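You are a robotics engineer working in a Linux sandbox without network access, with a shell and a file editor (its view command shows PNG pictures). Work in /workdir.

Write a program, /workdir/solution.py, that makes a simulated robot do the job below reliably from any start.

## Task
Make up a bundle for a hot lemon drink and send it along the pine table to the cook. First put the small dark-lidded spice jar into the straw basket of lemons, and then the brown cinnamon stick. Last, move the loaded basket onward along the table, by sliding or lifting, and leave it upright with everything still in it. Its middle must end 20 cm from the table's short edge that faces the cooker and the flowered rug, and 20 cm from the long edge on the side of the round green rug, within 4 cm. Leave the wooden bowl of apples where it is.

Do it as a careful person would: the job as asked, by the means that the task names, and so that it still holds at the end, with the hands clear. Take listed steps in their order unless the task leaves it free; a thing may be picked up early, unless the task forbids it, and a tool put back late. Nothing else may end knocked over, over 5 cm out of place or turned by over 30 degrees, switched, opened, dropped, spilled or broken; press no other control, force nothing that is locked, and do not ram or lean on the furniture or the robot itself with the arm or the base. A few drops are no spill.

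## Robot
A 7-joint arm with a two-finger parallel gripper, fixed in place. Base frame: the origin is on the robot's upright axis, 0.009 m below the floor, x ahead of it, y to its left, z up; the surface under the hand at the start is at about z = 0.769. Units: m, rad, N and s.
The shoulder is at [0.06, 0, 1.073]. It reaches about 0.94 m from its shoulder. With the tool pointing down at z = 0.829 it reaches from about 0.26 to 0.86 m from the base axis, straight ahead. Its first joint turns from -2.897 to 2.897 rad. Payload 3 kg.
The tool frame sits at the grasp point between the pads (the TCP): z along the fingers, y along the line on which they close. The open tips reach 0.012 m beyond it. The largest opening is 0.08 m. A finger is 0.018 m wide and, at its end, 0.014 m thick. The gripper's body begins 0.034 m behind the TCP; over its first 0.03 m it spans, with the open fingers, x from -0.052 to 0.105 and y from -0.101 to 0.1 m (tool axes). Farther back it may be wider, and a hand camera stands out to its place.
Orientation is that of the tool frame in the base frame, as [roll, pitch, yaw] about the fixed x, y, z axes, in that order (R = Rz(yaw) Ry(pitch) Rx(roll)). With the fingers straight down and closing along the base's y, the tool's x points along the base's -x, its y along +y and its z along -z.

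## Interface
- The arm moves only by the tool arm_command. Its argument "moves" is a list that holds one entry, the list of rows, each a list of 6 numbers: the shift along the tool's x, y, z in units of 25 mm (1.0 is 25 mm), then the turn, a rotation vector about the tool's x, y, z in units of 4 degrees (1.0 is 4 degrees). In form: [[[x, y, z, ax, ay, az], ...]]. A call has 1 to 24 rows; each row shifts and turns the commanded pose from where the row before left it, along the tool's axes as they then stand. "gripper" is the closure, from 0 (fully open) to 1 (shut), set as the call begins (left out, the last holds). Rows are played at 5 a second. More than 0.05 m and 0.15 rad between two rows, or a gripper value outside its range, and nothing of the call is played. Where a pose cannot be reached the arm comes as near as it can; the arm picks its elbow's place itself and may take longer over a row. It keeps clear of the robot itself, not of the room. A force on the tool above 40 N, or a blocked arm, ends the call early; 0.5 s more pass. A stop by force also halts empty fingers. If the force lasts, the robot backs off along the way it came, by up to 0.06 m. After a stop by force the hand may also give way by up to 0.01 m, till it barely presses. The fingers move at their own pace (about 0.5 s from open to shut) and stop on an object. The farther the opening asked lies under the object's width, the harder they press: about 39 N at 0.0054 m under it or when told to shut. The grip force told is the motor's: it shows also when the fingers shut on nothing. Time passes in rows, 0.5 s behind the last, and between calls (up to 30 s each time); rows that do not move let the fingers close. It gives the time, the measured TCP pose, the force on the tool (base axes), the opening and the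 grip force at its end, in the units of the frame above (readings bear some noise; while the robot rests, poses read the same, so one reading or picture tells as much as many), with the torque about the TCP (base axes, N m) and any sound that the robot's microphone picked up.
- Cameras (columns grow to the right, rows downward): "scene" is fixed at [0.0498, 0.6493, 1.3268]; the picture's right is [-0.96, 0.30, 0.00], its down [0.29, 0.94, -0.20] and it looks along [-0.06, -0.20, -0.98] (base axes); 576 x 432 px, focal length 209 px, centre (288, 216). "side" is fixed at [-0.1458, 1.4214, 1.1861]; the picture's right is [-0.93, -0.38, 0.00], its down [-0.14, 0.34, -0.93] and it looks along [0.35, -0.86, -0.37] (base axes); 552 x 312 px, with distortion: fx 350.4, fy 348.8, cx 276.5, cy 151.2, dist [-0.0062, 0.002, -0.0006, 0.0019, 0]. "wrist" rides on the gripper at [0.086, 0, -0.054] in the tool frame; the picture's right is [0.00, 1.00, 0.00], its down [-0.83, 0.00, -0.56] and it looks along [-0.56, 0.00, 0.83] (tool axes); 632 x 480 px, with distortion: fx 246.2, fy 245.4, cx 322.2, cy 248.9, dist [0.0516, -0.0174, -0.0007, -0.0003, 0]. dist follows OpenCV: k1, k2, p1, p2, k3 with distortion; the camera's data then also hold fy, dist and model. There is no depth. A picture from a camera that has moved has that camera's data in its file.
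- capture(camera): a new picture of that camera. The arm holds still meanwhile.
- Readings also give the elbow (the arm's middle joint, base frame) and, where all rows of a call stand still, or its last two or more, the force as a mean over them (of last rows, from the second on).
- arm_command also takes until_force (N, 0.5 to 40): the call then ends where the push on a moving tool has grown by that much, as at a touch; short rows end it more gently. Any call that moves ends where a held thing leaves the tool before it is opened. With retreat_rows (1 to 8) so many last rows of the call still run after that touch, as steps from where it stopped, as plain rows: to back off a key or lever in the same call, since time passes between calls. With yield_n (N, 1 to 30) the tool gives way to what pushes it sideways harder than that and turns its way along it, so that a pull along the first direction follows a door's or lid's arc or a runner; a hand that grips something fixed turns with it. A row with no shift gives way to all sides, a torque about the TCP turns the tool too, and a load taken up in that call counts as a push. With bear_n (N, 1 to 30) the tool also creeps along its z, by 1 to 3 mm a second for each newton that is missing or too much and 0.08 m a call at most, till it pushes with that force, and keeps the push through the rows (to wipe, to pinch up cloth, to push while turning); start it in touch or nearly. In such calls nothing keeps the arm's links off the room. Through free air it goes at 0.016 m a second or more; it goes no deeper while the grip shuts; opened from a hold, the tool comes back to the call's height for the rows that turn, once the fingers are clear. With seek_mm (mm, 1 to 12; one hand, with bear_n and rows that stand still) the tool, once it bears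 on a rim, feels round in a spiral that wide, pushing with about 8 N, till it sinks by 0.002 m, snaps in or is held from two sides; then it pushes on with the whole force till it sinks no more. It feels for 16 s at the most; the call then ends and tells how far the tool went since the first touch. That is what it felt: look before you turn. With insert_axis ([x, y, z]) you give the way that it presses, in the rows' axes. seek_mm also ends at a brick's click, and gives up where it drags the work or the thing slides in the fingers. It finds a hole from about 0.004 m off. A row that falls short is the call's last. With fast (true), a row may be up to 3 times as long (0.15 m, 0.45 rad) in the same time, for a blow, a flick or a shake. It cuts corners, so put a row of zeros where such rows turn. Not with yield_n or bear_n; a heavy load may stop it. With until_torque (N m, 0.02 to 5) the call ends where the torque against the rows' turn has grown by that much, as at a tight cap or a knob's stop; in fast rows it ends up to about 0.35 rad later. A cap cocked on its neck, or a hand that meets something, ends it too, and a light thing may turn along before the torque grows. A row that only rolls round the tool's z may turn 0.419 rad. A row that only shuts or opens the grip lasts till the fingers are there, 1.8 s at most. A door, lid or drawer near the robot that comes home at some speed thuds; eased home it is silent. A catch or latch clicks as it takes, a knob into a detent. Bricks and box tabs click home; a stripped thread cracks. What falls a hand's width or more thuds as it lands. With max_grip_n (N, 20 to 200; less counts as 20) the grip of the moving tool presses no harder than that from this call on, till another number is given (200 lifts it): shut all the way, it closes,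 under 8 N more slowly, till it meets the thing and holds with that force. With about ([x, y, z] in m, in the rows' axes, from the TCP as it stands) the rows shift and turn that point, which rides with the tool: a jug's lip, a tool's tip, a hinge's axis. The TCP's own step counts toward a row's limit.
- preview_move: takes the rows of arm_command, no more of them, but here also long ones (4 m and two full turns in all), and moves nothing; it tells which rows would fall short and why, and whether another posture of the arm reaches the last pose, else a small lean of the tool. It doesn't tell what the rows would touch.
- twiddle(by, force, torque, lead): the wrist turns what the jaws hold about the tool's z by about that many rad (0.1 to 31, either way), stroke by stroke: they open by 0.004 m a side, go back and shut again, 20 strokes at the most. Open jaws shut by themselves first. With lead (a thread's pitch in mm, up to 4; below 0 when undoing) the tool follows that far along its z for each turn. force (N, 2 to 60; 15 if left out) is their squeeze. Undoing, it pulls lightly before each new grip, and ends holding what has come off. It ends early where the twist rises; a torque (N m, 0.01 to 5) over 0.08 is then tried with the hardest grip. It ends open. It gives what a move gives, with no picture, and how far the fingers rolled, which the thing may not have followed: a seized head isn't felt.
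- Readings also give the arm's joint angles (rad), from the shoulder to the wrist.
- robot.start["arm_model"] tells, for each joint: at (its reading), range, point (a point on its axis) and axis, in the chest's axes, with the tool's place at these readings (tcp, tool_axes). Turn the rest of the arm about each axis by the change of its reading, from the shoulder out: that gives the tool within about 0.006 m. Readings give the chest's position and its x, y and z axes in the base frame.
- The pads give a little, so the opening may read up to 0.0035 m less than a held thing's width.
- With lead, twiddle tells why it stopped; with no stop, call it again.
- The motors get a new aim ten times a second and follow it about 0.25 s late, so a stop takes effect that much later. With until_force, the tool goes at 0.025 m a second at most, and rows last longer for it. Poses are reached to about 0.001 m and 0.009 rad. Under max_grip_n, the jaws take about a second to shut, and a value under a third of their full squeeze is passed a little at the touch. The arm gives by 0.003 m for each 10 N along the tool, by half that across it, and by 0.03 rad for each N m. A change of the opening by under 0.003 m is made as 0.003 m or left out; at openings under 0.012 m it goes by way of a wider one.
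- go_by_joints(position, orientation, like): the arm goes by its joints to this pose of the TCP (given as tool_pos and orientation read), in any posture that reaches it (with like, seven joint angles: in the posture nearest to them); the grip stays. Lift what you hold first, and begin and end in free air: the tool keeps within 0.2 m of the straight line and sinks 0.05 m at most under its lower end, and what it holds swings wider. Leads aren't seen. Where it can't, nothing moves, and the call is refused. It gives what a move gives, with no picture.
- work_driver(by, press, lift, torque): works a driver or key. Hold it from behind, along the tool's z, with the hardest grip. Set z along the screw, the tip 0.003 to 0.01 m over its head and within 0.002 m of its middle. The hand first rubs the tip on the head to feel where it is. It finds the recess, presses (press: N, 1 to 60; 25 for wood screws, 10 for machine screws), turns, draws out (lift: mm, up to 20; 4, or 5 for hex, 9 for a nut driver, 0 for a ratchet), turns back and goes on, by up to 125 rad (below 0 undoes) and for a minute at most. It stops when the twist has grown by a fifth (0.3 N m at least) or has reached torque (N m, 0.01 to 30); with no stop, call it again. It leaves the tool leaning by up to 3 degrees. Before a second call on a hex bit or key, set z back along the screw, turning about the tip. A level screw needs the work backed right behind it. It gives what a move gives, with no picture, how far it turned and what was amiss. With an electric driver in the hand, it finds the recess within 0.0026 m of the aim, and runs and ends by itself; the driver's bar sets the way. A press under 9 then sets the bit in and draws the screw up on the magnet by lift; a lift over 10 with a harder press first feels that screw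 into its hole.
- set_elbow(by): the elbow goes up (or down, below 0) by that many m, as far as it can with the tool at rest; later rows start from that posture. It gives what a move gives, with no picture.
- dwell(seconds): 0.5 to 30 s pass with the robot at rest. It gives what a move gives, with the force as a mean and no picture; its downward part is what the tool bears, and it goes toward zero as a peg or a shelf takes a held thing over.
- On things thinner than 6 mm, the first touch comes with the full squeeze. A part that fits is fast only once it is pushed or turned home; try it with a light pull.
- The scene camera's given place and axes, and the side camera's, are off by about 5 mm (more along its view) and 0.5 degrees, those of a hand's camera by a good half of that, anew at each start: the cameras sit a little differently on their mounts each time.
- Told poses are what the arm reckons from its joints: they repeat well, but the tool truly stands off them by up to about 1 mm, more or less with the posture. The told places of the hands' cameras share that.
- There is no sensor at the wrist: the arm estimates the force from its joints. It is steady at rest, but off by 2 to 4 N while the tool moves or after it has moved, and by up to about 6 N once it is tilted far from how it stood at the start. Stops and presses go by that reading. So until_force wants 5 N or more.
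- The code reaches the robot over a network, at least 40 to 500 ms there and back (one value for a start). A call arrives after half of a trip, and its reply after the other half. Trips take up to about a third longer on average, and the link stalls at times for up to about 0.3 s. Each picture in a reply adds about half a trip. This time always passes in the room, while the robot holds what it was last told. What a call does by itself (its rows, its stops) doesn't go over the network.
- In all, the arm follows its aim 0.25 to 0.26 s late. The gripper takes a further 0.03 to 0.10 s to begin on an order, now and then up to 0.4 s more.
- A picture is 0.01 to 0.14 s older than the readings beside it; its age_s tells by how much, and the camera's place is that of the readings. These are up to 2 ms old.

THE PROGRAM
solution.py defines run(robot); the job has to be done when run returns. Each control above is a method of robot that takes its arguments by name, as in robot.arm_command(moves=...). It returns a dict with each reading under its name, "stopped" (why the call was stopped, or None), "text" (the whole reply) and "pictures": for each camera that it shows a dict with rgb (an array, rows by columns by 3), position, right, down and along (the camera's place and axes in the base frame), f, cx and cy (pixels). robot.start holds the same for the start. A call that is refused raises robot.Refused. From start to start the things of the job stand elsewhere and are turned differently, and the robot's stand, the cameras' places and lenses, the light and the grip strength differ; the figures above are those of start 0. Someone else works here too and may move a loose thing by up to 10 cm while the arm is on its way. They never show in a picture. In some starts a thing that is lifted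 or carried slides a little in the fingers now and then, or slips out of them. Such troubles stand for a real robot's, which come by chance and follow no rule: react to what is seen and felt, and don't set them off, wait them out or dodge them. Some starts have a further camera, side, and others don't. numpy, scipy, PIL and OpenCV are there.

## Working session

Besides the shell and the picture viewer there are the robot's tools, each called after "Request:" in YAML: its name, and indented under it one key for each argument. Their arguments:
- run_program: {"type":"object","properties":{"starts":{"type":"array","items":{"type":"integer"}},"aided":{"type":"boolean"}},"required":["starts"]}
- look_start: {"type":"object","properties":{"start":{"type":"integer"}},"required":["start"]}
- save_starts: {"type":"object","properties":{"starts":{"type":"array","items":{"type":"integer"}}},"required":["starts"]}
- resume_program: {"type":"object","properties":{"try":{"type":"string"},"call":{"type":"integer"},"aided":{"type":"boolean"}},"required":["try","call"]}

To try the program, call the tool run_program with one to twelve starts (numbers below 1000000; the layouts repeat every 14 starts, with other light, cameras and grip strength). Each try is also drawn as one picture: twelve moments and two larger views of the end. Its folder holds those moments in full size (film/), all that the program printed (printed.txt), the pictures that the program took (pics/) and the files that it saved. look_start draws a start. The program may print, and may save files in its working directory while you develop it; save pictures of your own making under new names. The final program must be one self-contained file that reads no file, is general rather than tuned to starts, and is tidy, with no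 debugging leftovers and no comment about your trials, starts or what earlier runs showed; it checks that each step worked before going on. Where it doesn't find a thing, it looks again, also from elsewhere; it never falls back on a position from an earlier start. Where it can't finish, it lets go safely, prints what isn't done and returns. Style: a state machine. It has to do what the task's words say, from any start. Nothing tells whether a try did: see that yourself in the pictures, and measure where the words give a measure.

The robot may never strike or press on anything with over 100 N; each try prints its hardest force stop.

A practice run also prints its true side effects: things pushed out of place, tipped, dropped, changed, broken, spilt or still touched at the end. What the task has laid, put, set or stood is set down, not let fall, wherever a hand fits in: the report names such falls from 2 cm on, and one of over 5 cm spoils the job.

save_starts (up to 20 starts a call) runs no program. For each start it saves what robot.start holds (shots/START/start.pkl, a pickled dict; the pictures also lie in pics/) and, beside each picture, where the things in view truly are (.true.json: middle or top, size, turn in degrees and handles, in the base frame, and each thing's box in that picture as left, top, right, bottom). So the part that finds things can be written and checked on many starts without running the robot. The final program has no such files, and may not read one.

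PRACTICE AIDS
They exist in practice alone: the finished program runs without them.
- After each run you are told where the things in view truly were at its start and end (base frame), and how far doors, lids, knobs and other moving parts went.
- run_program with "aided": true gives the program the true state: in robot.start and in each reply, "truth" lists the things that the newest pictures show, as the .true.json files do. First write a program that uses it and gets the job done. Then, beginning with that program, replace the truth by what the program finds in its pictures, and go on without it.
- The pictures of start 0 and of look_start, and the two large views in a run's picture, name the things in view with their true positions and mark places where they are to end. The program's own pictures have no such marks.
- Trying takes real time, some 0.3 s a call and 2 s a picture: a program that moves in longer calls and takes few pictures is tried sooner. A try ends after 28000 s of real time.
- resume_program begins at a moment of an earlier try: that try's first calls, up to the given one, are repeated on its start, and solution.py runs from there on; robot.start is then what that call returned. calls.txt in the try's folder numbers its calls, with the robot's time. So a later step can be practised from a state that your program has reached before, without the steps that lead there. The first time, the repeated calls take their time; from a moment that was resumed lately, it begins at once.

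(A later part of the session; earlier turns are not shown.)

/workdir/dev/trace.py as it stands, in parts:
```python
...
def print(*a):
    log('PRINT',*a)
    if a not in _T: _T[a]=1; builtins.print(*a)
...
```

```bash
cd /workdir && sed -n 1180,1741p solution.py
```

```text
            continue
        slide = list(itertools.takewhile(
            lambda each: each.in_reach() and bowl.distance(each.place(HAND)).min() > 0.012,
            (pose.shifted(at(point - basket.centre, 0)) for point in path)))
        if slide and pose.in_reach():
            worth = len(slide) / len(path) + 40 * min(room, 0.006) + 2 * room
            same = last_grip is not None and np.allclose(pose.lean, last_grip.lean)
            rated.append((worth + 0.15 * same - 0.02 * abs(pose.twist), pose, slide))
    return [each[1:] for each in sorted(rated, key=lambda each: -each[0])]


# ------------------------------------------------------------------ the arm


class Arm:
    """Moves, grips and pictures. `load` holds the corners of a held thing in the tool's axes."""

    def __init__(self, robot):
        self.robot, self.reading = robot, robot.start
        self.mount = Mount()
        self.load, self.least_opening = [], None
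        self.cramped = False

    @property
    def pose(self):
        return Pose.from_reading(self.reading)

    @property
    def opening(self):
        return self.reading["opening"]

    def call(self, control, **arguments):
        try:
            return control(**arguments)
        except self.robot.Refused as refusal:
            raise Mishap(f"the robot refused ({refusal})") from refusal

    def shot(self):
        reply = self.call(self.robot.capture, camera="wrist")
        return reply["pictures"]["wrist"], self.pose, self.opening

    def view(self):
        return View(*self.shot(), self.mount, self.load)

    def steps(self, goals, step, turn=0.13):
        """Poses that lead from here through the goals, no more than a step and a turn apart."""
        poses = [self.pose]
        for goal in goals:
            start = poses[-1]
            distance = length(goal.position - start.position)
            count = 1 + int(max(distance / step, start.angle_to(goal) / turn))
            poses += [start.toward(goal, (i + 1) / count) for i in range(count)]
        return poses[1:]

    def rows(self, poses):
        return [np.concatenate([
            (after.position - before.position) @ before.matrix / 0.025,
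            Rotation.from_matrix(before.matrix.T @ after.matrix).as_rotvec() / np.radians(4),
        ]).tolist() for before, after in zip([self.pose, *poses], poses)]

    def reaches(self, goals):
        """Whether the robot itself expects to get through these poses."""
        try:
            reply = self.robot.preview_move(moves=[self.rows(self.steps(goals, 0.15, 0.6))])
        except self.robot.Refused:
            return False
        return "every row is in reach" in reply["text"]

    def command(self, rows, **options):
        """Play rows. True if a touch that was asked for ended them."""
        self.reading = self.call(self.robot.arm_command, moves=[rows], **options)
        stopped = self.reading["stopped"] or ""
        if self.least_opening and ("left the tool" in stopped or self.opening < self.least_opening):
            self.load, self.least_opening = [], None
            raise Mishap("the thing slipped out of the fingers")
        if stopped and "as was asked" not in stopped:
            raise Mishap(stopped)
        return bool(stopped)

    def follow(self, goals, step=BRISK, **options):
        """Go through the poses. True if a touch that was asked for came first."""
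        repeated = False
        while goals:
            poses = self.steps(goals, step)
            leg, goals = poses[:24], poses[24:]
            slack = 0.01 + 0.02 * length(leg[-1].position - self.pose.position)
            if self.command(self.rows(leg), **options):
                return True
            miss = length(leg[-1].position - self.pose.position)
            if miss > slack or self.pose.angle_to(leg[-1]) > 0.15:
                if repeated or miss > 0.04:
                    self.cramped = True
                    raise Mishap("the arm fell short of its aim")
                goals, repeated = [leg[-1], *goals], True
        return False

    def uncramp(self, yaw):
        """From high over the table, go by the joints into an easy posture that faces this way."""
        pose = Pose(at(SHOULDER[:2] + 0.45 * unit(yaw), SURVEY_Z), yaw)
        self.cramped = False
        self.reading = self.call(
            self.robot.go_by_joints, position=pose.position.tolist(),
            orientation=Rotation.from_matrix(pose.matrix).as_euler("xyz").tolist(),
            like=[yaw, -0.2, 0.0, 2.0, 0.0, 1.3, 0.0])

    def feel(self, goal, step=GUARDED):
        """Go gently to a pose. True if something stops the hand twice in the same place."""
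        touched = None
        for _ in range(4):
            if touched:
                self.follow([touched.backed(0.004)])
            if not self.follow([goal], CREEPING if touched else step, until_force=TOUCH_FORCE):
                return False
            if touched and length(touched.position - self.pose.position) < 0.002:
                break
            touched = self.pose
        return True

    def blocked(self, goal):
        """Go gently to a pose. True if something stops the hand well short of it."""
        return self.feel(goal) and length(self.pose.position - goal.position) > 0.008

    def open(self, opening=FULL_OPENING):
        self.load, self.least_opening = [], None
        self.command([[0.0] * 6], gripper=float(np.clip(1 - opening / FULL_OPENING, 0, 1)))

    def shut(self, force, widths, thing=None):
        """Close gently, squeeze, and make sure that the fingers hold a thing of such a width."""
        before = self.opening
        self.command([[0.0] * 6] * 2, gripper=1.0, max_grip_n=SOFT_GRIP)
        if force > SOFT_GRIP:
            self.command([[0.0] * 6] * 2, gripper=1.0, max_grip_n=force)
        if not widths[0] < self.opening < widths[1]:
            self.open(before)
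            raise Mishap("the fingers didn't shut on the thing")
        self.least_opening = 0.5 * self.opening
        self.load = [(thing.corners() - self.pose.position) @ self.pose.matrix] if thing else []


# ------------------------------------------------------------------ the job


class State(Enum):
    SURVEY = auto()
    GAUGE_TABLE = auto()
    TAKE_STOCK = auto()
    MAKE_ROOM = auto()
    FIND_JAR = auto()
    STAND_JAR_UP = auto()
    TAKE_JAR = auto()
    STOW_JAR = auto()
    FIND_STICK = auto()
    TAKE_STICK = auto()
    STOW_STICK = auto()
    SLIDE_BASKET = auto()
    RECOVER = auto()
    DONE = auto()


class Job:
    """The state machine. Each state has a method of its name, which returns the next state."""

    VISITS = {State.SURVEY: 3, State.TAKE_STOCK: 30}
    USUAL_VISITS = 12

    def __init__(self, robot):
        self.arm = Arm(robot)
        self.visits, self.repeats = Counter(), Counter()
        self.table = self.goal = self.bowl = self.basket = self.jar = self.stick = None
        self.surveyed, self.rim_grip = False, None
        self.views, self.doubted = [], []

    def run(self):
        state = State.SURVEY
        try:
            while state is not State.DONE:
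                state = self.step(state)
        except Stuck as reason:
            self.let_go()
            print(f"Stopped, as {reason}. Not done: {'; '.join(self.undone())}.")
        else:
            print("The jar and the stick are in the basket, which stands "
                  f"{100 * self.off_goal():.1f} cm from the cook's place.")

    def step(self, state):
        self.visits[state] += 1
        if self.visits[state] > self.VISITS.get(state, self.USUAL_VISITS):
            raise Stuck(f"{state.name} was tried too often")
        try:
            return getattr(self, state.name.lower())()
        except Mishap as mishap:
            print(f"{state.name}: {mishap}.")
        except (ValueError, ArithmeticError, cv2.error) as error:
            print(f"{state.name}: a measurement makes no sense ({error}).")
        return State.RECOVER if self.surveyed else State.SURVEY

    def undone(self):
        steps = [f"putting the {name} into the basket"
                 for name, thing in (("jar", self.jar), ("stick", self.stick))
                 if not (self.basket and self.basket.holds(thing))]
        if not self.basket or self.off_goal() > GOAL_TOLERANCE:
            steps.append("moving the basket to the cook")
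        return steps or ["the last check"]

    # States.

    def survey(self):
        """Find the table, the cook's end of it, and roughly what stands on it."""
        facing = (bearing(self.arm.pose.position), 0.9, -0.9)[self.visits[State.SURVEY] - 1]
        self.arm.follow([self.arm.pose.at_height(SURVEY_Z)], gripper=0.0)
        shots = []
        for yaw in np.clip(facing, -1.2, 1.2) + np.array([0.45, 0, -0.45]):
            self.arm.follow([Pose(at(SHOULDER[:2] + 0.42 * unit(yaw), SURVEY_Z), yaw)])
            shots.append(self.arm.shot())
        self.arm.mount = find_mount([View(*shot, Mount()) for shot in shots])
        views = [View(*shot, self.arm.mount) for shot in shots]
        table = find_table(views)
        if table is None:
            raise Mishap("the table doesn't show")

        for station, turn in ((-0.4, -1.2), (-0.4, 0), (-0.13, 0), (0.13, 0), (0.4, 0), (0.4, 1.2)):
            self.arm.follow([Pose(at(table.point(0.05, station), SURVEY_Z), table.angle + turn)])
            views.append(self.arm.view())
        table = find_table(views)
        if table is None or None in table.ends:
            raise Mishap("the table's edges don't show")
        goal = find_goal(views, table)
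        if goal is None:
            raise Mishap("the two rugs don't show")
        self.table, self.goal = table, goal

        self.arm.uncramp(bearing(table.middle))
        self.bowl = self.spot_bowl(views) or self.locate("bowl", table.middle)
        self.basket = self.spot_basket(views) or self.locate("basket", table.middle)
        self.jar = self.spot_jar(views) or self.locate("jar", table.middle)
        self.stick = self.spot_stick(views[4:8]) or self.locate("stick", table.middle)
        return State.GAUGE_TABLE

    def gauge_table(self):
        """Measure the top's height exactly, from close views of an open place."""
        spot = open_spot(self.table, [self.bowl, self.basket, self.jar, self.stick])
        pose = Pose(at(spot, self.table.z + GAUGE_LOOK), bearing(spot))
        self.travel(pose)
        views = []
        for shift in (-0.04, 0, 0.04):
            self.arm.follow([pose.shifted(at(shift * self.table.across, 0))])
            views.append(self.arm.view())
        z = find_height(views, Grid(spot, 0.05, 0.001), self.table.z)
        if abs(z - self.table.z) > 0.011:
            raise Mishap("the table's height is in doubt")
        self.table.z = z
        self.bowl = self.locate("bowl", self.bowl.centre, FAR_LOOK)
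        self.surveyed = True
        return State.TAKE_STOCK

    def take_stock(self):
        """Look into the basket and pick the first step that isn't done."""
        self.basket = self.locate("basket", self.basket.centre)
        jar = self.spot_jar(self.views)
        if not self.basket.holds(jar):
            tight = plan_jar(self.basket, self.bowl, self.stick.span)[1] < 0.002
            return State.MAKE_ROOM if tight and self.visits[State.MAKE_ROOM] < 2 else State.FIND_JAR
        self.jar = jar
        if not self.jar_stowed():
            return State.FIND_JAR
        stick = self.spot_stick(self.views) if self.basket.holds(self.stick) else None
        if not self.basket.holds(stick):
            return State.FIND_STICK
        self.stick = stick
        return self.after_loading() if self.stick_stowed() else State.FIND_STICK

    def make_room(self):
        """Ease two lemons apart, so that both things can be set down on the basket's floor."""
        plan = self.reachable((pose, 0.0) for pose in spreading_poses(self.basket)
                              if clearance(pose, 0.045, [self.bowl, self.jar]) > 0.005)
        if plan is None:
            return State.FIND_JAR
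        pose, opening = plan
        self.travel(pose.backed(0.06), opening)
        if not self.seems_moved(self.basket, basket_stays):
            self.arm.feel(pose)
            self.arm.open(0.028 + 0.008 * self.visits[State.MAKE_ROOM])
            self.arm.open(self.arm.opening - 0.008)
        return State.TAKE_STOCK

    def find_jar(self):
        self.jar = self.locate("jar", self.jar.centre)
        if self.jar_stowed():
            return State.FIND_STICK
        self.repeats["jar"] += self.basket.holds(self.jar)
        return State.TAKE_JAR if self.jar.tilt < UPRIGHT_TILT else State.STAND_JAR_UP

    def stand_jar_up(self):
        """Set the fallen jar on its foot in an open place, or at least lay it handily there."""
        vessels = [self.bowl, self.basket]
        grasp = self.reachable(ranked(fallen_jar_grasps(self.jar), vessels))
        if grasp is None:
            self.rake_out(self.jar, vessels)
            return State.FIND_JAR
        spot = at(open_spot(self.table, [*vessels, self.stick]), self.table.z)
        rest = max(jar_rests(self.jar, grasp[0], spot),
                   key=lambda each: (each.in_reach(), self.arm.reaches(self.way_to(each))))
        if not self.grasp_jar(*grasp):
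            return State.FIND_JAR
        self.carry(rest.shifted(0.04 * UP), self.jar)
        self.set_down(rest, 0.02)
        self.arm.open()
        self.arm.follow([self.arm.pose.backed(0.06)], SLOW)
        return State.TAKE_STOCK

    def take_jar(self):
        grasp = self.reachable(ranked(jar_grasps(self.jar, self.table), [self.bowl]))
        if grasp is None:
            raise Mishap("the hand can't get at the jar")
        return State.STOW_JAR if self.grasp_jar(*grasp) else State.FIND_JAR

    def stow_jar(self):
        spot, _ = plan_jar(self.basket, self.bowl, self.stick.span)
        pose = Pose(at(spot, self.table.z + BASKET_FLOOR + JAR_LENGTH - JAR_GRIP), bearing(spot))
        return State.TAKE_STOCK if self.stow(self.jar, pose, 0.058) else State.STOW_JAR

    def find_stick(self):
        self.stick = self.locate("stick", self.stick.centre)
        if self.stick_stowed():
            return self.after_loading()
        self.repeats["stick"] += self.basket.holds(self.stick)
        return State.TAKE_STICK

    def take_stick(self):
        bodies = [self.bowl, self.basket, self.jar]
        grasp = self.reachable(ranked(stick_grasps(self.stick, self.table), bodies))
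        if grasp is None:
            self.rake_out(self.stick, bodies)
            return State.FIND_STICK
        pose, opening = grasp
        self.travel(pose.backed(0.03), opening)
        if self.seems_moved(self.stick, stick_stays):
            return State.FIND_STICK
        self.arm.feel(pose)
        if self.seems_moved(self.stick, stick_stays):
            return State.FIND_STICK
        self.arm.shut(SOFT_GRIP, (0.007, 0.018), self.stick)
        return State.STOW_STICK

    def stow_stick(self):
        pose = plan_stick(self.basket, self.bowl, self.stick.span, self.jar)
        return State.TAKE_STOCK if self.stow(self.stick, pose, STICK_RELEASE) else State.STOW_STICK

    def slide_basket(self):
        """Pinch the rim and slide the basket round the bowl, as far as this grip allows."""
        if self.off_goal() > self.basket.radius:
            self.bowl = self.locate("bowl", self.bowl.centre, FAR_LOOK)
        self.repeats["basket"] += self.off_goal() < GOAL_TOLERANCE
        width = self.basket.radius + 0.015
        path = route(self.basket.centre, self.goal, self.table, self.bowl, width)
        for pose, slide in rim_grips(self.basket, self.bowl, self.jar, path, self.rim_grip)[:12]:
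            if self.arm.reaches(self.way_to(pose) + slide[::-8][::-1]):
                break
        else:
            raise Mishap("no place on the rim is free and in reach")
        self.travel(pose.backed(0.06), RIM_OPENING)
        if self.seems_moved(self.basket, basket_stays):
            return State.TAKE_STOCK
        if self.arm.blocked(pose):
            raise Mishap("the fingers don't get down over the rim")
        self.arm.shut(FIRM_GRIP, (0.003, 0.02))
        self.rim_grip = pose
        offset = self.arm.pose.position - pose.position + 0.002 * UP
        try:
            for first in range(0, len(slide), 5):
                self.arm.follow([each.shifted(offset) for each in slide[first:first + 5]], SLOW)
                offset += ARM_GIVE * max(self.arm.reading["force"][2] - 3, 0) * UP
        finally:
            moved = self.arm.pose.position - pose.position
            self.basket.centre = self.basket.centre + moved[:2]
            self.stick.middle = self.stick.middle + moved
        self.arm.open(RIM_OPENING)
        self.arm.follow([self.arm.pose.backed(0.07)], SLOW)
        return State.TAKE_STOCK

    def recover(self):
        self.let_go()
        if self.arm.cramped:
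            with contextlib.suppress(Mishap):
                self.arm.follow([self.arm.pose.at_height(self.table.z + FAR_LOOK)], STEADY)
            if self.arm.pose.position[2] > self.table.z + TRAVEL_HEIGHT + 0.015:
                self.arm.uncramp(bearing(self.table.middle))
        return State.TAKE_STOCK

    # Looking.

    def spot_bowl(self, views):
        return find_bowl(views, self.table)

    def spot_basket(self, views):
        return find_basket(views, self.table, self.spot_jar(views))

    def spot_jar(self, views):
        return find_jar(views, self.table)

    def spot_stick(self, views):
        return find_stick(views, self.table, self.basket, [self.bowl, self.jar])

    def look_at(self, spot, height):
        """Two views of a place, from side by side."""
        yaw, z = bearing(spot), self.table.z + height
        farthest = 0.075 + np.sqrt(0.705**2 - (z + HAND_LENGTH - SHOULDER[2]) ** 2)
        distance = np.clip(length(spot - SHOULDER[:2]) - 0.1 * height, 0.29, farthest)
        views = []
        for side in (-1, 1):
            xy = SHOULDER[:2] + distance * unit(yaw) + side * 0.18 * height * left_of(unit(yaw))
            self.travel(Pose(at(xy, z), yaw), None if self.arm.load else FULL_OPENING)
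            views.append(self.arm.view())
        return views

    def locate(self, name, spot, close=CLOSE_LOOK):
        """Measure a thing from right above. If it doesn't show, look around and along the table."""
        stations = np.linspace(self.table.ends[0] + 0.2, self.table.ends[1] - 0.2, 4)
        near, far = ([(self.table.point(inset, station), FAR_LOOK) for station in stations]
                     for inset in (0.08, 0.4))
        around = [(spot + 0.12 * way, close) for way in CIRCLE[::12]]
        lookouts = [(spot, FAR_LOOK), *near, *around, *far, (spot, close)]
        height, checked = close, []
        while lookouts and len(checked) < 16:
            self.views = self.look_at(spot, height)
            thing = getattr(self, f"spot_{name}")(self.views)
            if height == close:
                if thing and length(thing.centre - spot) < 0.04:
                    return thing
                checked.append(spot)
            fresh = thing and all(length(thing.centre - each) > 0.02 for each in checked)
            spot, height = (thing.centre, close) if fresh else lookouts.pop(0)
        setattr(self, name, None)
        raise Stuck(f"the {name} is nowhere to be seen")

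    def seems_moved(self, thing, stays):
        """A last look before a touch. It gives way once two fuller looks have proved it wrong."""
        if stays(self.arm.view(), self.table, thing):
            return False
        self.doubted.append(thing.centre)
        return (length(self.doubted - thing.centre) < 0.006).sum() < 3

    def jar_stowed(self):
        """In the basket, and standing on its floor unless the hand has tried that in vain."""
        standing = self.basket.seats(self.jar) and self.jar.tilt < UPRIGHT_TILT
        return standing or (self.basket.holds(self.jar) and self.repeats["jar"] > 1)

    def stick_stowed(self):
        return self.basket.seats(self.stick) or (self.basket.holds(self.stick)
                                                 and self.repeats["stick"] > 1)

    def off_goal(self):
        return length(self.basket.centre - self.goal)

    def after_loading(self):
        """Aim well inside the tolerance, but don't fuss over the basket for ever."""
        share = min(0.35 + 0.07 * self.repeats["basket"], 0.65)
        return State.DONE if self.off_goal() < share * GOAL_TOLERANCE else State.SLIDE_BASKET

    # Moving.

    def way_to(self, goal):
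        """Up, across over everything on the table, and down."""
        z = self.table.z + TRAVEL_HEIGHT
        return [pose.at_height(z) for pose in (self.arm.pose, goal)
                if pose.position[2] < z - 0.005] + [goal]

    def travel(self, goal, opening=None):
        """Go to a pose; the fingers take their opening once they are above everything."""
        if self.arm.pose.position[2] < self.table.z + TRAVEL_HEIGHT - 0.005:
            self.arm.follow([self.arm.pose.at_height(self.table.z + TRAVEL_HEIGHT)], STEADY)
        if opening is not None and abs(opening - self.arm.opening) > 0.003:
            self.arm.open(opening)
        self.arm.follow(self.way_to(goal))

    def reachable(self, plans):
        """The first of these plans, which each begin with a pose, that the arm can get to."""
        for plan in itertools.islice(plans, 12):
            if self.arm.reaches([*self.way_to(plan[0].backed(0.04)), plan[0]]):
                return plan
        return None

    def carry(self, goal, thing=None):
        """Lift the held thing, away from the table's edge, and take it round the bowl."""
        here, z = self.arm.pose, self.table.z + TRAVEL_HEIGHT
        inward = max(0.08 - self.table.inset(here.position[:2]), 0) * self.table.across
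        start = here.shifted(at(inward, 0)).at_height(z)
        path = route(start.position[:2], goal.position[:2], self.table, self.bowl, 0.13)
        across = [replace(start.toward(goal, (i + 1) / len(path)), position=at(point, z))
                  for i, point in enumerate(path)]
        try:
            self.arm.follow([here.shifted(0.01 * UP), start], SLOW)
            self.arm.follow([*across, goal], STEADY)
        finally:
            if thing:
                thing.middle = at(self.arm.pose.position, thing.middle[2])

    def set_down(self, pose, doubt=0.006):
        """Lower the held thing till it rests. Returns how far above the pose that is."""
        if not self.arm.feel(pose.shifted(doubt * UP)):
            self.arm.feel(pose.shifted(-doubt * UP), CREEPING)
        return self.arm.pose.position[2] - pose.position[2]

    def grasp_jar(self, pose, opening):
        """Grip the jar, unless it turns out to have moved."""
        self.travel(pose.backed(0.05), opening)
        if self.seems_moved(self.jar, jar_stays):
            return False
        if self.arm.blocked(pose):
            raise Mishap("the fingers don't get down beside the jar")
        self.arm.shut(FIRM_GRIP, (0.036, 0.052), self.jar)
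        return True

    def stow(self, thing, pose, opening):
        """Set the held thing down in the basket. False, still holding, if it needs a new plan."""
        self.carry(pose.shifted(0.09 * UP), thing)
        patience = 0.02 + 0.005 * (self.visits[State.STOW_JAR] + self.visits[State.STOW_STICK])
        if not self.seems_moved(self.basket, basket_stays) and self.set_down(pose) < patience:
            self.arm.open(opening)
            self.arm.follow([pose.shifted(0.09 * UP)], SLOW)
            return True
        self.basket = self.locate("basket", self.basket.centre)
        self.jar = self.spot_jar(self.views) or self.jar
        return False

    def rake_out(self, rod, bodies):
        """Draw a thing that lies too near the bodies to be gripped into the open."""
        stroke = self.reachable(rake_strokes(rod, self.table, bodies))
        if stroke is None or self.basket.holds(rod):
            raise Mishap("the hand can't get at the thing")
        pose, opening, shift = stroke
        self.travel(pose.backed(0.08), opening)
        if self.arm.blocked(pose):
            raise Mishap("the fingers don't get down beside the thing")
        if opening > RAKE_GAP:
            self.arm.shut(SOFT_GRIP, (rod.radius, opening - 0.01))
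        self.arm.follow([self.arm.pose.shifted(shift)], GUARDED)
        self.arm.open(opening)
        self.arm.follow([self.arm.pose.backed(0.08)], SLOW)
        rod.middle = rod.middle + shift

    def let_go(self):
        """Set a carried thing down in an open place, open the fingers and lift the hand clear."""
        if not self.surveyed:
            return
        if self.arm.load:
            things = (self.bowl, self.basket, self.jar, self.stick)
            spot = open_spot(self.table, [thing for thing in things if thing])
            z = self.table.z + max(self.arm.load[0][:, 2].max(), TIP)
            with contextlib.suppress(Mishap):
                self.carry(Pose(at(spot, z + 0.06), bearing(spot)))
            with contextlib.suppress(Mishap):
                if self.arm.load:
                    self.set_down(self.arm.pose.at_height(z), 0.02)
        with contextlib.suppress(Mishap):
            if self.arm.least_opening:
                self.arm.open(self.arm.opening + 0.016)
            self.arm.follow([self.arm.pose.backed(0.05)], SLOW)


def run(robot):
    Job(robot).run()
```

View /workdir/runs/027_start3004/film.png

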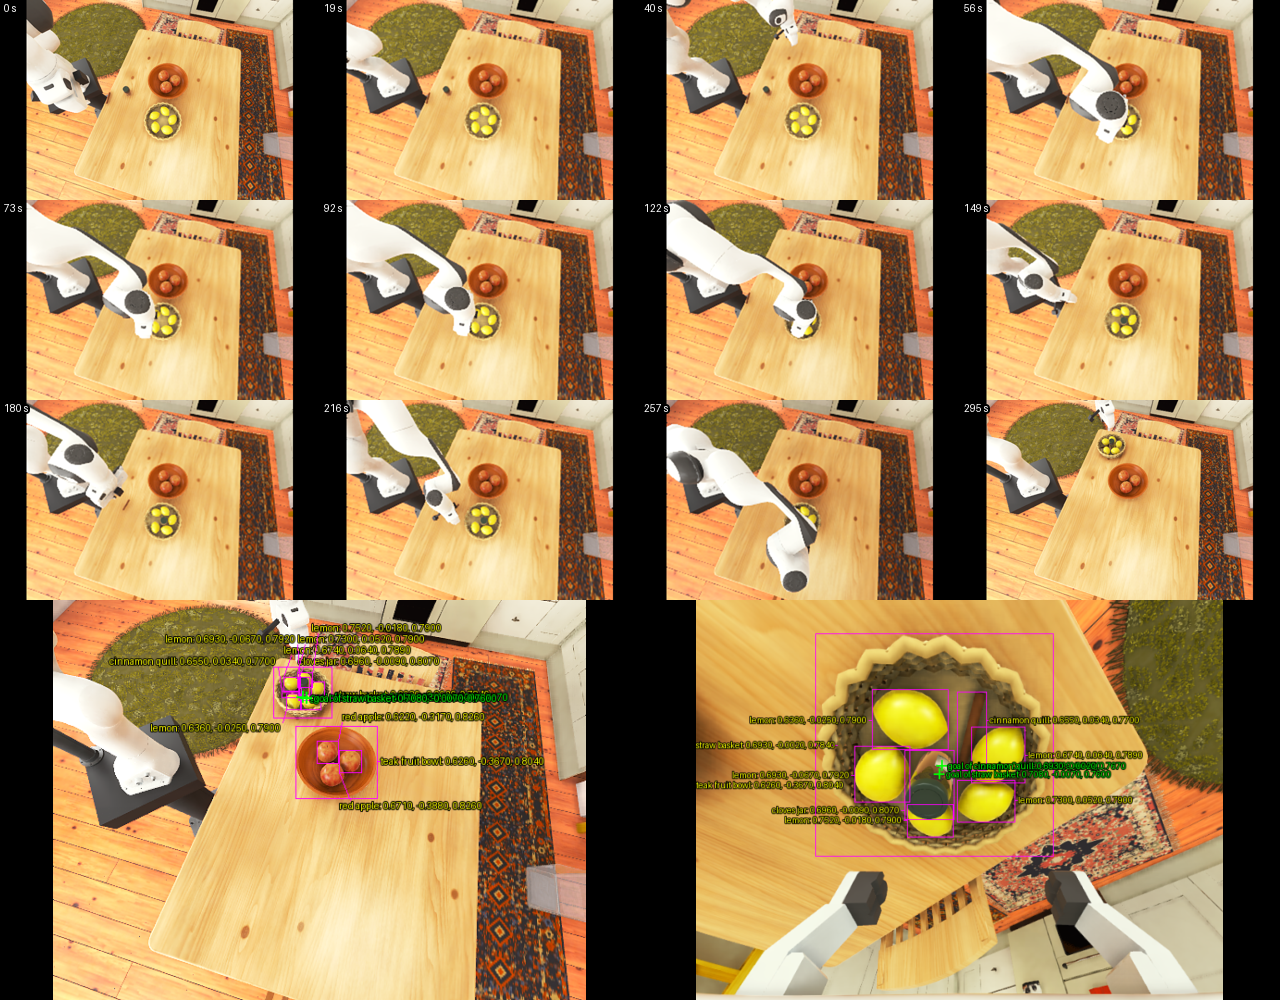

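Request:
run_program:
  starts: [3012,3013,4014,4015,4016,4017,4018,4019,4020,4021,4022,4023]
  aided: false

```text
start 3012: the program ran to its end; ended at 265 s after 189 calls; force stops 0; side effects: none; picture: runs/028_start3012/film.png
truly, at the start (base frame, m): cloves jar middle [0.419, 0.454, 0.809], turned -102.0 degrees; straw basket middle [0.576, 0.577, 0.792], turned 49.0 degrees; cinnamon quill middle [0.369, 0.324, 0.772], turned -15.0 degrees; pine table top [0.278, 0.489, 0.766], turned 49.0 degrees; lemon middle [0.521, 0.542, 0.796], turned -92.0 degrees; lemon middle [0.593, 0.515, 0.797], turned -20.0 degrees; lemon middle [0.526, 0.617, 0.798], turned -164.0 degrees; lemon middle [0.642, 0.574, 0.799], turned 52.0 degrees
truly, at the end (base frame, m): cloves jar middle [-0.001, 0.771, 0.813], turned -104.0 degrees; straw basket middle [-0.01, 0.771, 0.792], turned 49.0 degrees; cinnamon quill middle [-0.042, 0.726, 0.777], turned -17.0 degrees; pine table top [0.278, 0.489, 0.766], turned 49.0 degrees; lemon middle [-0.072, 0.752, 0.796], turned -117.0 degrees; lemon middle [0.011, 0.711, 0.797], turned -19.0 degrees; lemon middle [-0.06, 0.811, 0.798], turned -161.0 degrees; lemon middle [0.056, 0.768, 0.799], turned 53.0 degrees; lemon middle [0.013, 0.831, 0.797], turned 124.0 degrees; red apple middle [0.302, 0.717, 0.833], turned -171.0 degrees; teak fruit bowl middle [0.352, 0.725, 0.81], turned 49.0 degrees; red apple middle [0.37, 0.771, 0.833], turned 69.0 degrees
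The jar and the stick are in the basket, which stands 0.3 cm from the cook's place.

start 3013: the program ran to its end; ended at 239 s after 140 calls; force stops 0; side effects: none; picture: runs/028_start3013/film.png
truly, at the start (base frame, m): cloves jar middle [0.58, 0.233, 0.799], turned 18.0 degrees; straw basket middle [0.566, 0.552, 0.781], turned 47.0 degrees; cinnamon quill middle [0.135, 0.406, 0.762], turned 147.0 degrees; pine table top [0.265, 0.473, 0.756], turned 47.0 degrees
truly, at the end (base frame, m): cloves jar middle [-0.008, 0.758, 0.803], turned 45.0 degrees; straw basket middle [-0.018, 0.756, 0.781], turned 53.0 degrees; cinnamon quill middle [-0.046, 0.71, 0.766], turned -13.0 degrees; pine table top [0.265, 0.473, 0.756], turned 47.0 degrees; lemon middle [-0.081, 0.735, 0.786], turned -122.0 degrees; lemon middle [-0.069, 0.793, 0.787], turned -160.0 degrees; lemon middle [0.009, 0.701, 0.787], turned -7.0 degrees; lemon middle [0.046, 0.757, 0.788], turned 56.0 degrees; lemon middle [0.0, 0.817, 0.786], turned 128.0 degrees; red apple middle [0.296, 0.699, 0.823], turned -173.0 degrees; teak fruit bowl middle [0.346, 0.706, 0.8], turned 47.0 degrees; red apple middle [0.365, 0.752, 0.823], turned 67.0 degrees
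The jar and the stick are in the basket, which stands 1.0 cm from the cook's place.

start 4014: the program ran to its end; ended at 232 s after 138 calls; force stops 0; side effects: none; picture: runs/028_start4014/film.png
truly, at the start (base frame, m): cloves jar middle [0.24, 0.449, 0.808], turned -21.0 degrees; straw basket middle [0.612, 0.462, 0.792], turned 38.0 degrees; cinnamon quill middle [0.226, 0.38, 0.771], turned -144.0 degrees; pine table top [0.302, 0.431, 0.766], turned 38.0 degrees; red apple middle [0.45, 0.61, 0.834], turned -52.0 degrees; red apple middle [0.369, 0.651, 0.833], turned 178.0 degrees; lemon middle [0.55, 0.437, 0.797], turned -103.0 degrees; teak fruit bowl middle [0.419, 0.649, 0.81], turned 38.0 degrees; lemon middle [0.569, 0.512, 0.798], turned -175.0 degrees; red apple middle [0.445, 0.691, 0.833], turned 58.0 degrees; lemon middle [0.617, 0.396, 0.798], turned -31.0 degrees
truly, at the end (base frame, m): cloves jar middle [0.066, 0.772, 0.813], turned -49.0 degrees; straw basket middle [0.074, 0.766, 0.792], turned 38.0 degrees; cinnamon quill middle [0.096, 0.711, 0.776], turned -139.0 degrees; pine table top [0.302, 0.431, 0.766], turned 38.0 degrees; lemon middle [0.011, 0.743, 0.797], turned -103.0 degrees; lemon middle [0.056, 0.699, 0.798], turned -65.0 degrees; lemon middle [0.031, 0.817, 0.798], turned -175.0 degrees; lemon middle [0.14, 0.753, 0.8], turned 49.0 degrees; lemon middle [0.108, 0.822, 0.798], turned 113.0 degrees; red apple middle [0.369, 0.651, 0.833], turned 178.0 degrees; teak fruit bowl middle [0.419, 0.649, 0.81], turned 38.0 degrees; red apple middle [0.445, 0.691, 0.833], turned 58.0 degrees
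The jar and the stick are in the basket, which stands 0.1 cm from the cook's place.

start 4015: the program ran to its end; ended at 194 s after 138 calls; force stops 0; side effects: none; picture: runs/028_start4015/film.png
truly, at the start (base frame, m): cloves jar middle [0.618, 0.285, 0.803], turned -69.0 degrees; straw basket middle [0.58, 0.548, 0.786], turned 48.0 degrees; cinnamon quill middle [0.323, 0.311, 0.767], turned -44.0 degrees; pine table top [0.28, 0.463, 0.76], turned 48.0 degrees; lemon middle [0.524, 0.513, 0.791], turned -93.0 degrees; lemon middle [0.596, 0.485, 0.792], turned -21.0 degrees; lemon middle [0.53, 0.589, 0.792], turned -165.0 degrees; lemon middle [0.645, 0.543, 0.794], turned 51.0 degrees
truly, at the end (base frame, m): cloves jar middle [-0.014, 0.758, 0.808], turned -45.0 degrees; straw basket middle [-0.009, 0.749, 0.786], turned 53.0 degrees; cinnamon quill middle [0.029, 0.712, 0.771], turned 68.0 degrees; pine table top [0.28, 0.463, 0.76], turned 48.0 degrees; lemon middle [-0.062, 0.71, 0.791], turned -88.0 degrees; lemon middle [-0.061, 0.786, 0.792], turned -161.0 degrees; lemon middle [0.003, 0.683, 0.792], turned -36.0 degrees; lemon middle [0.01, 0.812, 0.792], turned 127.0 degrees; lemon middle [0.057, 0.764, 0.794], turned 79.0 degrees; red apple middle [0.307, 0.691, 0.827], turned -172.0 degrees; teak fruit bowl middle [0.357, 0.698, 0.805], turned 48.0 degrees; red apple middle [0.376, 0.744, 0.827], turned 68.0 degrees
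The jar and the stick are in the basket, which stands 0.6 cm from the cook's place.

start 4016: the program ran to its end; ended at 231 s after 181 calls; force stops 0; side effects: none; picture: runs/028_start4016/film.png
truly, at the start (base frame, m): cloves jar middle [0.461, -0.083, 0.808], turned -23.0 degrees; straw basket middle [0.745, 0.065, 0.791], turned 6.0 degrees; cinnamon quill middle [0.488, 0.159, 0.772], turned 130.0 degrees; pine table top [0.466, 0.203, 0.766], turned 6.0 degrees; lemon middle [0.681, 0.076, 0.796], turned -135.0 degrees; lemon middle [0.715, 0.009, 0.796], turned -63.0 degrees
truly, at the end (base frame, m): cloves jar middle [0.46, 0.61, 0.813], turned -14.0 degrees; straw basket middle [0.452, 0.613, 0.791], turned 4.0 degrees; cinnamon quill middle [0.4, 0.615, 0.777], turned 116.0 degrees; pine table top [0.466, 0.203, 0.766], turned 6.0 degrees; lemon middle [0.393, 0.652, 0.796], turned -179.0 degrees; lemon middle [0.426, 0.555, 0.796], turned -57.0 degrees; lemon middle [0.446, 0.676, 0.797], turned 152.0 degrees; lemon middle [0.495, 0.565, 0.798], turned 7.0 degrees; lemon middle [0.51, 0.639, 0.796], turned 79.0 degrees; red apple middle [0.639, 0.354, 0.832], turned 146.0 degrees; teak fruit bowl middle [0.681, 0.325, 0.81], turned 6.0 degrees; red apple middle [0.726, 0.347, 0.832], turned 26.0 degrees
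The jar and the stick are in the basket, which stands 0.1 cm from the cook's place.

start 4017: the program ran to its end; ended at 273 s after 193 calls; force stops 0; side effects: none; picture: runs/028_start4017/film.png
truly, at the start (base frame, m): cloves jar middle [0.226, 0.445, 0.811], turned 48.0 degrees; straw basket middle [0.62, 0.519, 0.794], turned 45.0 degrees; cinnamon quill middle [0.479, 0.375, 0.775], turned 129.0 degrees; pine table top [0.315, 0.454, 0.769], turned 45.0 degrees; lemon middle [0.632, 0.457, 0.799], turned -24.0 degrees
truly, at the end (base frame, m): cloves jar middle [0.068, 0.762, 0.816], turned 41.0 degrees; straw basket middle [0.058, 0.757, 0.794], turned 65.0 degrees; cinnamon quill middle [0.033, 0.714, 0.78], turned -178.0 degrees; pine table top [0.315, 0.454, 0.769], turned 45.0 degrees; lemon middle [-0.005, 0.724, 0.799], turned -115.0 degrees; lemon middle [0.0, 0.783, 0.8], turned -148.0 degrees; lemon middle [0.097, 0.705, 0.799], turned 6.0 degrees; lemon middle [0.064, 0.819, 0.799], turned 139.0 degrees; lemon middle [0.121, 0.769, 0.801], turned 67.0 degrees; red apple middle [0.357, 0.679, 0.836], turned -175.0 degrees; teak fruit bowl middle [0.408, 0.683, 0.813], turned 45.0 degrees; red apple middle [0.429, 0.728, 0.836], turned 65.0 degrees
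The jar and the stick are in the basket, which stands 0.9 cm from the cook's place.

start 4018: the program ran to its end; ended at 198 s after 139 calls; force stops 0; side effects: none; picture: runs/028_start4018/film.png
truly, at the start (base frame, m): cloves jar middle [0.349, 0.284, 0.812], turned 106.0 degrees; straw basket middle [0.554, 0.555, 0.796], turned 45.0 degrees; cinnamon quill middle [0.038, 0.572, 0.775], turned -116.0 degrees; pine table top [0.25, 0.489, 0.769], turned 45.0 degrees; lemon middle [0.567, 0.49, 0.801], turned -24.0 degrees; lemon middle [0.495, 0.523, 0.801], turned -96.0 degrees
truly, at the end (base frame, m): cloves jar middle [-0.018, 0.787, 0.817], turned 117.0 degrees; straw basket middle [-0.027, 0.783, 0.796], turned 53.0 degrees; cinnamon quill middle [-0.057, 0.736, 0.78], turned 169.0 degrees; pine table top [0.25, 0.489, 0.769], turned 45.0 degrees; lemon middle [-0.091, 0.758, 0.801], turned -108.0 degrees; lemon middle [-0.081, 0.824, 0.802], turned -163.0 degrees; lemon middle [0.0, 0.723, 0.801], turned -9.0 degrees; lemon middle [0.041, 0.783, 0.803], turned 55.0 degrees; lemon middle [-0.007, 0.847, 0.801], turned 127.0 degrees; red apple middle [0.29, 0.714, 0.836], turned -175.0 degrees; teak fruit bowl middle [0.341, 0.718, 0.813], turned 45.0 degrees; red apple middle [0.362, 0.763, 0.836], turned 65.0 degrees
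The jar and the stick are in the basket, which stands 1.3 cm from the cook's place.

start 4019: the program ran to its end; ended at 196 s after 139 calls; force stops 0; side effects: none; picture: runs/028_start4019/film.png
truly, at the start (base frame, m): cloves jar middle [0.409, 0.405, 0.797], turned 40.0 degrees; straw basket middle [0.596, 0.534, 0.781], turned 45.0 degrees; cinnamon quill middle [0.164, 0.495, 0.761], turned 131.0 degrees; pine table top [0.292, 0.47, 0.755], turned 45.0 degrees; lemon middle [0.538, 0.503, 0.786], turned -96.0 degrees; lemon middle [0.609, 0.47, 0.786], turned -24.0 degrees
truly, at the end (base frame, m): cloves jar middle [0.029, 0.777, 0.802], turned 38.0 degrees; straw basket middle [0.025, 0.774, 0.781], turned 45.0 degrees; cinnamon quill middle [-0.018, 0.742, 0.766], turned 162.0 degrees; pine table top [0.292, 0.47, 0.755], turned 45.0 degrees; lemon middle [-0.047, 0.766, 0.786], turned -134.0 degrees; lemon middle [0.041, 0.713, 0.786], turned -18.0 degrees; lemon middle [-0.025, 0.821, 0.787], turned -168.0 degrees; lemon middle [0.09, 0.766, 0.788], turned 48.0 degrees; lemon middle [0.052, 0.833, 0.786], turned 120.0 degrees; red apple middle [0.334, 0.695, 0.822], turned -175.0 degrees; teak fruit bowl middle [0.385, 0.699, 0.799], turned 45.0 degrees; red apple middle [0.406, 0.744, 0.822], turned 65.0 degrees
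The jar and the stick are in the basket, which stands 0.3 cm from the cook's place.

start 4020: the program ran to its end; ended at 240 s after 173 calls; force stops 0; side effects: none; picture: runs/028_start4020/film.png
truly, at the start (base frame, m): cloves jar middle [0.419, 0.454, 0.809], turned -102.0 degrees; straw basket middle [0.576, 0.577, 0.792], turned 49.0 degrees; cinnamon quill middle [0.369, 0.324, 0.772], turned -15.0 degrees; pine table top [0.278, 0.489, 0.766], turned 49.0 degrees
truly, at the end (base frame, m): cloves jar middle [0.006, 0.775, 0.813], turned -97.0 degrees; straw basket middle [-0.005, 0.771, 0.792], turned 57.0 degrees; cinnamon quill middle [-0.032, 0.724, 0.777], turned -10.0 degrees; pine table top [0.278, 0.489, 0.766], turned 49.0 degrees; lemon middle [-0.066, 0.744, 0.796], turned -118.0 degrees; lemon middle [-0.058, 0.804, 0.798], turned -156.0 degrees; lemon middle [0.028, 0.714, 0.797], turned -1.0 degrees; lemon middle [0.011, 0.833, 0.797], turned 131.0 degrees; lemon middle [0.063, 0.774, 0.799], turned 60.0 degrees; red apple middle [0.302, 0.717, 0.833], turned -171.0 degrees; teak fruit bowl middle [0.352, 0.725, 0.81], turned 49.0 degrees; red apple middle [0.37, 0.771, 0.833], turned 69.0 degrees
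The jar and the stick are in the basket, which stands 0.8 cm from the cook's place.

start 4021: the program ran to its end; ended at 244 s after 175 calls; force stops 0; side effects: none; picture: runs/028_start4021/film.png
truly, at the start (base frame, m): cloves jar middle [0.58, 0.233, 0.799], turned 18.0 degrees; straw basket middle [0.566, 0.552, 0.781], turned 47.0 degrees; cinnamon quill middle [0.135, 0.406, 0.762], turned 147.0 degrees; pine table top [0.265, 0.473, 0.756], turned 47.0 degrees; red apple middle [0.296, 0.699, 0.823], turned -173.0 degrees
truly, at the end (base frame, m): cloves jar middle [-0.021, 0.755, 0.803], turned 48.0 degrees; straw basket middle [-0.015, 0.754, 0.781], turned 52.0 degrees; cinnamon quill middle [0.024, 0.715, 0.765], turned 5.0 degrees; pine table top [0.265, 0.473, 0.756], turned 47.0 degrees; lemon middle [-0.067, 0.717, 0.786], turned -88.0 degrees; lemon middle [-0.004, 0.691, 0.787], turned -39.0 degrees; lemon middle [-0.064, 0.795, 0.787], turned -163.0 degrees; lemon middle [0.048, 0.766, 0.788], turned 68.0 degrees; lemon middle [0.006, 0.816, 0.786], turned 125.0 degrees; red apple middle [0.296, 0.699, 0.823], turned -173.0 degrees; teak fruit bowl middle [0.346, 0.706, 0.8], turned 47.0 degrees; red apple middle [0.365, 0.752, 0.823], turned 67.0 degrees
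STOW_STICK: the thing slipped out of the fingers.
The jar and the stick are in the basket, which stands 0.8 cm from the cook's place.

start 4022: the program ran to its end; ended at 197 s after 150 calls; force stops 0; side effects: none; picture: runs/028_start4022/film.png
truly, at the start (base frame, m): cloves jar middle [0.205, 0.317, 0.798], turned 121.0 degrees; straw basket middle [0.573, 0.487, 0.782], turned 44.0 degrees; cinnamon quill middle [0.241, 0.371, 0.762], turned -114.0 degrees; pine table top [0.268, 0.425, 0.756], turned 44.0 degrees; red apple middle [0.397, 0.617, 0.824], turned -46.0 degrees; red apple middle [0.312, 0.65, 0.822], turned -176.0 degrees; lemon middle [0.512, 0.455, 0.787], turned -97.0 degrees; lemon middle [0.524, 0.533, 0.789], turned -169.0 degrees; teak fruit bowl middle [0.362, 0.653, 0.8], turned 44.0 degrees; red apple middle [0.384, 0.698, 0.822], turned 64.0 degrees; lemon middle [0.585, 0.421, 0.788], turned -25.0 degrees; lemon middle [0.602, 0.547, 0.788], turned 119.0 degrees; lemon middle [0.641, 0.477, 0.79], turned 47.0 degrees
truly, at the end (base frame, m): cloves jar middle [0.015, 0.726, 0.803], turned 83.0 degrees; straw basket middle [0.007, 0.726, 0.782], turned 45.0 degrees; cinnamon quill middle [-0.032, 0.689, 0.767], turned 159.0 degrees; pine table top [0.268, 0.425, 0.756], turned 44.0 degrees; lemon middle [-0.066, 0.716, 0.787], turned -126.0 degrees; lemon middle [0.023, 0.662, 0.788], turned -19.0 degrees; lemon middle [-0.043, 0.775, 0.789], turned -167.0 degrees; lemon middle [0.074, 0.719, 0.79], turned 48.0 degrees; lemon middle [0.034, 0.788, 0.788], turned 120.0 degrees; red apple middle [0.312, 0.65, 0.822], turned -176.0 degrees; teak fruit bowl middle [0.362, 0.653, 0.8], turned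 44.0 degrees; red apple middle [0.384, 0.698, 0.822], turned 64.0 degrees
The jar and the stick are in the basket, which stands 0.2 cm from the cook's place.

start 4023: the program ran to its end; ended at 236 s after 168 calls; force stops 0; side effects: none; picture: runs/028_start4023/film.png
truly, at the start (base frame, m): cloves jar middle [0.616, -0.104, 0.795], turned -22.0 degrees; straw basket middle [0.814, 0.095, 0.779], turned 7.0 degrees; cinnamon quill middle [0.555, 0.291, 0.759], turned 100.0 degrees; pine table top [0.533, 0.23, 0.752], turned 7.0 degrees
truly, at the end (base frame, m): cloves jar middle [0.52, 0.62, 0.8], turned -13.0 degrees; straw basket middle [0.514, 0.625, 0.779], turned 7.0 degrees; cinnamon quill middle [0.462, 0.621, 0.764], turned 122.0 degrees; pine table top [0.533, 0.23, 0.752], turned 7.0 degrees; lemon middle [0.451, 0.662, 0.784], turned -167.0 degrees; lemon middle [0.488, 0.564, 0.785], turned -58.0 degrees; lemon middle [0.505, 0.693, 0.786], turned 154.0 degrees; lemon middle [0.563, 0.577, 0.787], turned 10.0 degrees; lemon middle [0.574, 0.657, 0.785], turned 82.0 degrees; red apple middle [0.704, 0.382, 0.819], turned 147.0 degrees; teak fruit bowl middle [0.747, 0.354, 0.796], turned 7.0 degrees; red apple middle [0.791, 0.377, 0.819], turned 27.0 degrees
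STOW_STICK: the thing slipped out of the fingers.
The jar and the stick are in the basket, which stands 0.4 cm from the cook's place.
```

```bash
cd /workdir && cat > dev/check28.py <<'E'
import numpy as np, cv2, glob
# start: table x,y,yaw, basket end, jar end, stick end, table z
R={3000:(0.268,0.425,44,0.001,0.735),3001:(0.533,0.23,7,0.51,0.627),3002:(0.467,0.167,-1,0.497,0.572),3003:(0.266,0.47,45,0.005,0.775),3004:(0.397,-0.276,-45,0.693,-0.002),3005:(0.455,0.144,3,0.452,0.541),3006:(0.302,0.432,38,0.069,0.767),3007:(0.28,0.463,48,-0.009,0.745),3008:(0.466,0.204,6,0.454,0.601),3009:(0.315,0.454,45,0.055,0.749),3010:(0.25,0.489,45,-0.013,0.787),3011:(0.292,0.47,45,0.026,0.777),
3012:(0.278,0.489,49,-0.01,0.771),3013:(0.265,0.473,47,-0.018,0.756),4014:(0.302,0.431,38,0.074,0.766),4015:(0.28,0.463,48,-0.009,0.749),4016:(0.466,0.203,6,0.452,0.613),4017:(0.315,0.454,45,0.058,0.757),4018:(0.25,0.489,45,-0.027,0.783),4019:(0.292,0.47,45,0.025,0.774),4020:(0.278,0.489,49,-0.005,0.771),4021:(0.265,0.473,47,-0.015,0.754),4022:(0.268,0.425,44,0.007,0.726),4023:(0.533,0.23,7,0.514,0.625)}
for s,(x,y,a,bx,by) in R.items():
    a=np.radians(a);u=np.array([np.cos(a),np.sin(a)]);v=np.array([-u[1],u[0]])
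    d=np.array([bx,by])-(np.array([x,y])+0.029*u+0.409*v)
    print(s,'off %.1f cm (across %.1f, along %.1f)'%(100*np.linalg.norm(d),100*d@u,100*d@v))
for run in ('027','028'):
    tiles=[]
    for f in sorted(glob.glob(f'runs/{run}_start*/film.png')):
        im=cv2.imread(f)[600:1000,696:1224]
        im=cv2.resize(im,(475,360)); cv2.putText(im,f.split('/')[1],(5,350),0,0.7,(0,0,255),2); tiles.append(im)
    cv2.imwrite(f'/tmp/ends{run}.png',np.vstack([np.hstack(tiles[i:i+4]) for i in (0,4,8)]))
E
python dev/check28.py; grep -c slipped runs/02[78]_start*/printed.txt | grep -v ':0'; grep -n -B6 -A2 -i "left the tool" runs/028_start4021/calls.txt runs/028_start4023/calls.txt | cut -c1-260 | head -40
```

```text
3000 off 0.6 cm (across -0.6, along -0.1)
3001 off 1.3 cm (across -0.3, along -1.2)
3002 off 0.7 cm (across -0.6, along -0.4)
3003 off 0.9 cm (across 0.2, along -0.9)
3004 off 1.5 cm (across -1.3, along -0.6)
3005 off 1.7 cm (across -1.1, along -1.2)
3006 off 0.7 cm (across -0.6, along -0.2)
3007 off 1.4 cm (across -1.3, along -0.6)
3008 off 1.3 cm (across 0.1, along -1.3)
3009 off 1.7 cm (across -0.4, along -1.7)
3010 off 1.3 cm (across -0.4, along -1.2)
3011 off 0.4 cm (across -0.0, along -0.4)
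3012 off 0.8 cm (across -0.5, along -0.7)
3013 off 1.8 cm (across -1.5, along -0.9)
4014 off 0.5 cm (across -0.2, along -0.5)
4015 off 1.0 cm (across -1.0, along -0.3)
4016 off 0.0 cm (across -0.0, along 0.0)
4017 off 1.3 cm (across 0.4, along -1.3)
4018 off 1.8 cm (across -1.7, along -0.5)
4019 off 0.6 cm (across -0.3, along -0.5)
4020 off 1.1 cm (across -0.2, along -1.0)
4021 off 1.9 cm (across -1.4, along -1.3)
4022 off 1.4 cm (across -0.8, along -1.1)
4023 off 1.5 cm (across 0.0, along -1.5)
runs/027_start3004/printed.txt:2
runs/027_start3006/printed.txt:2
runs/028_start4021/printed.txt:1
runs/028_start4023/printed.txt:1
```

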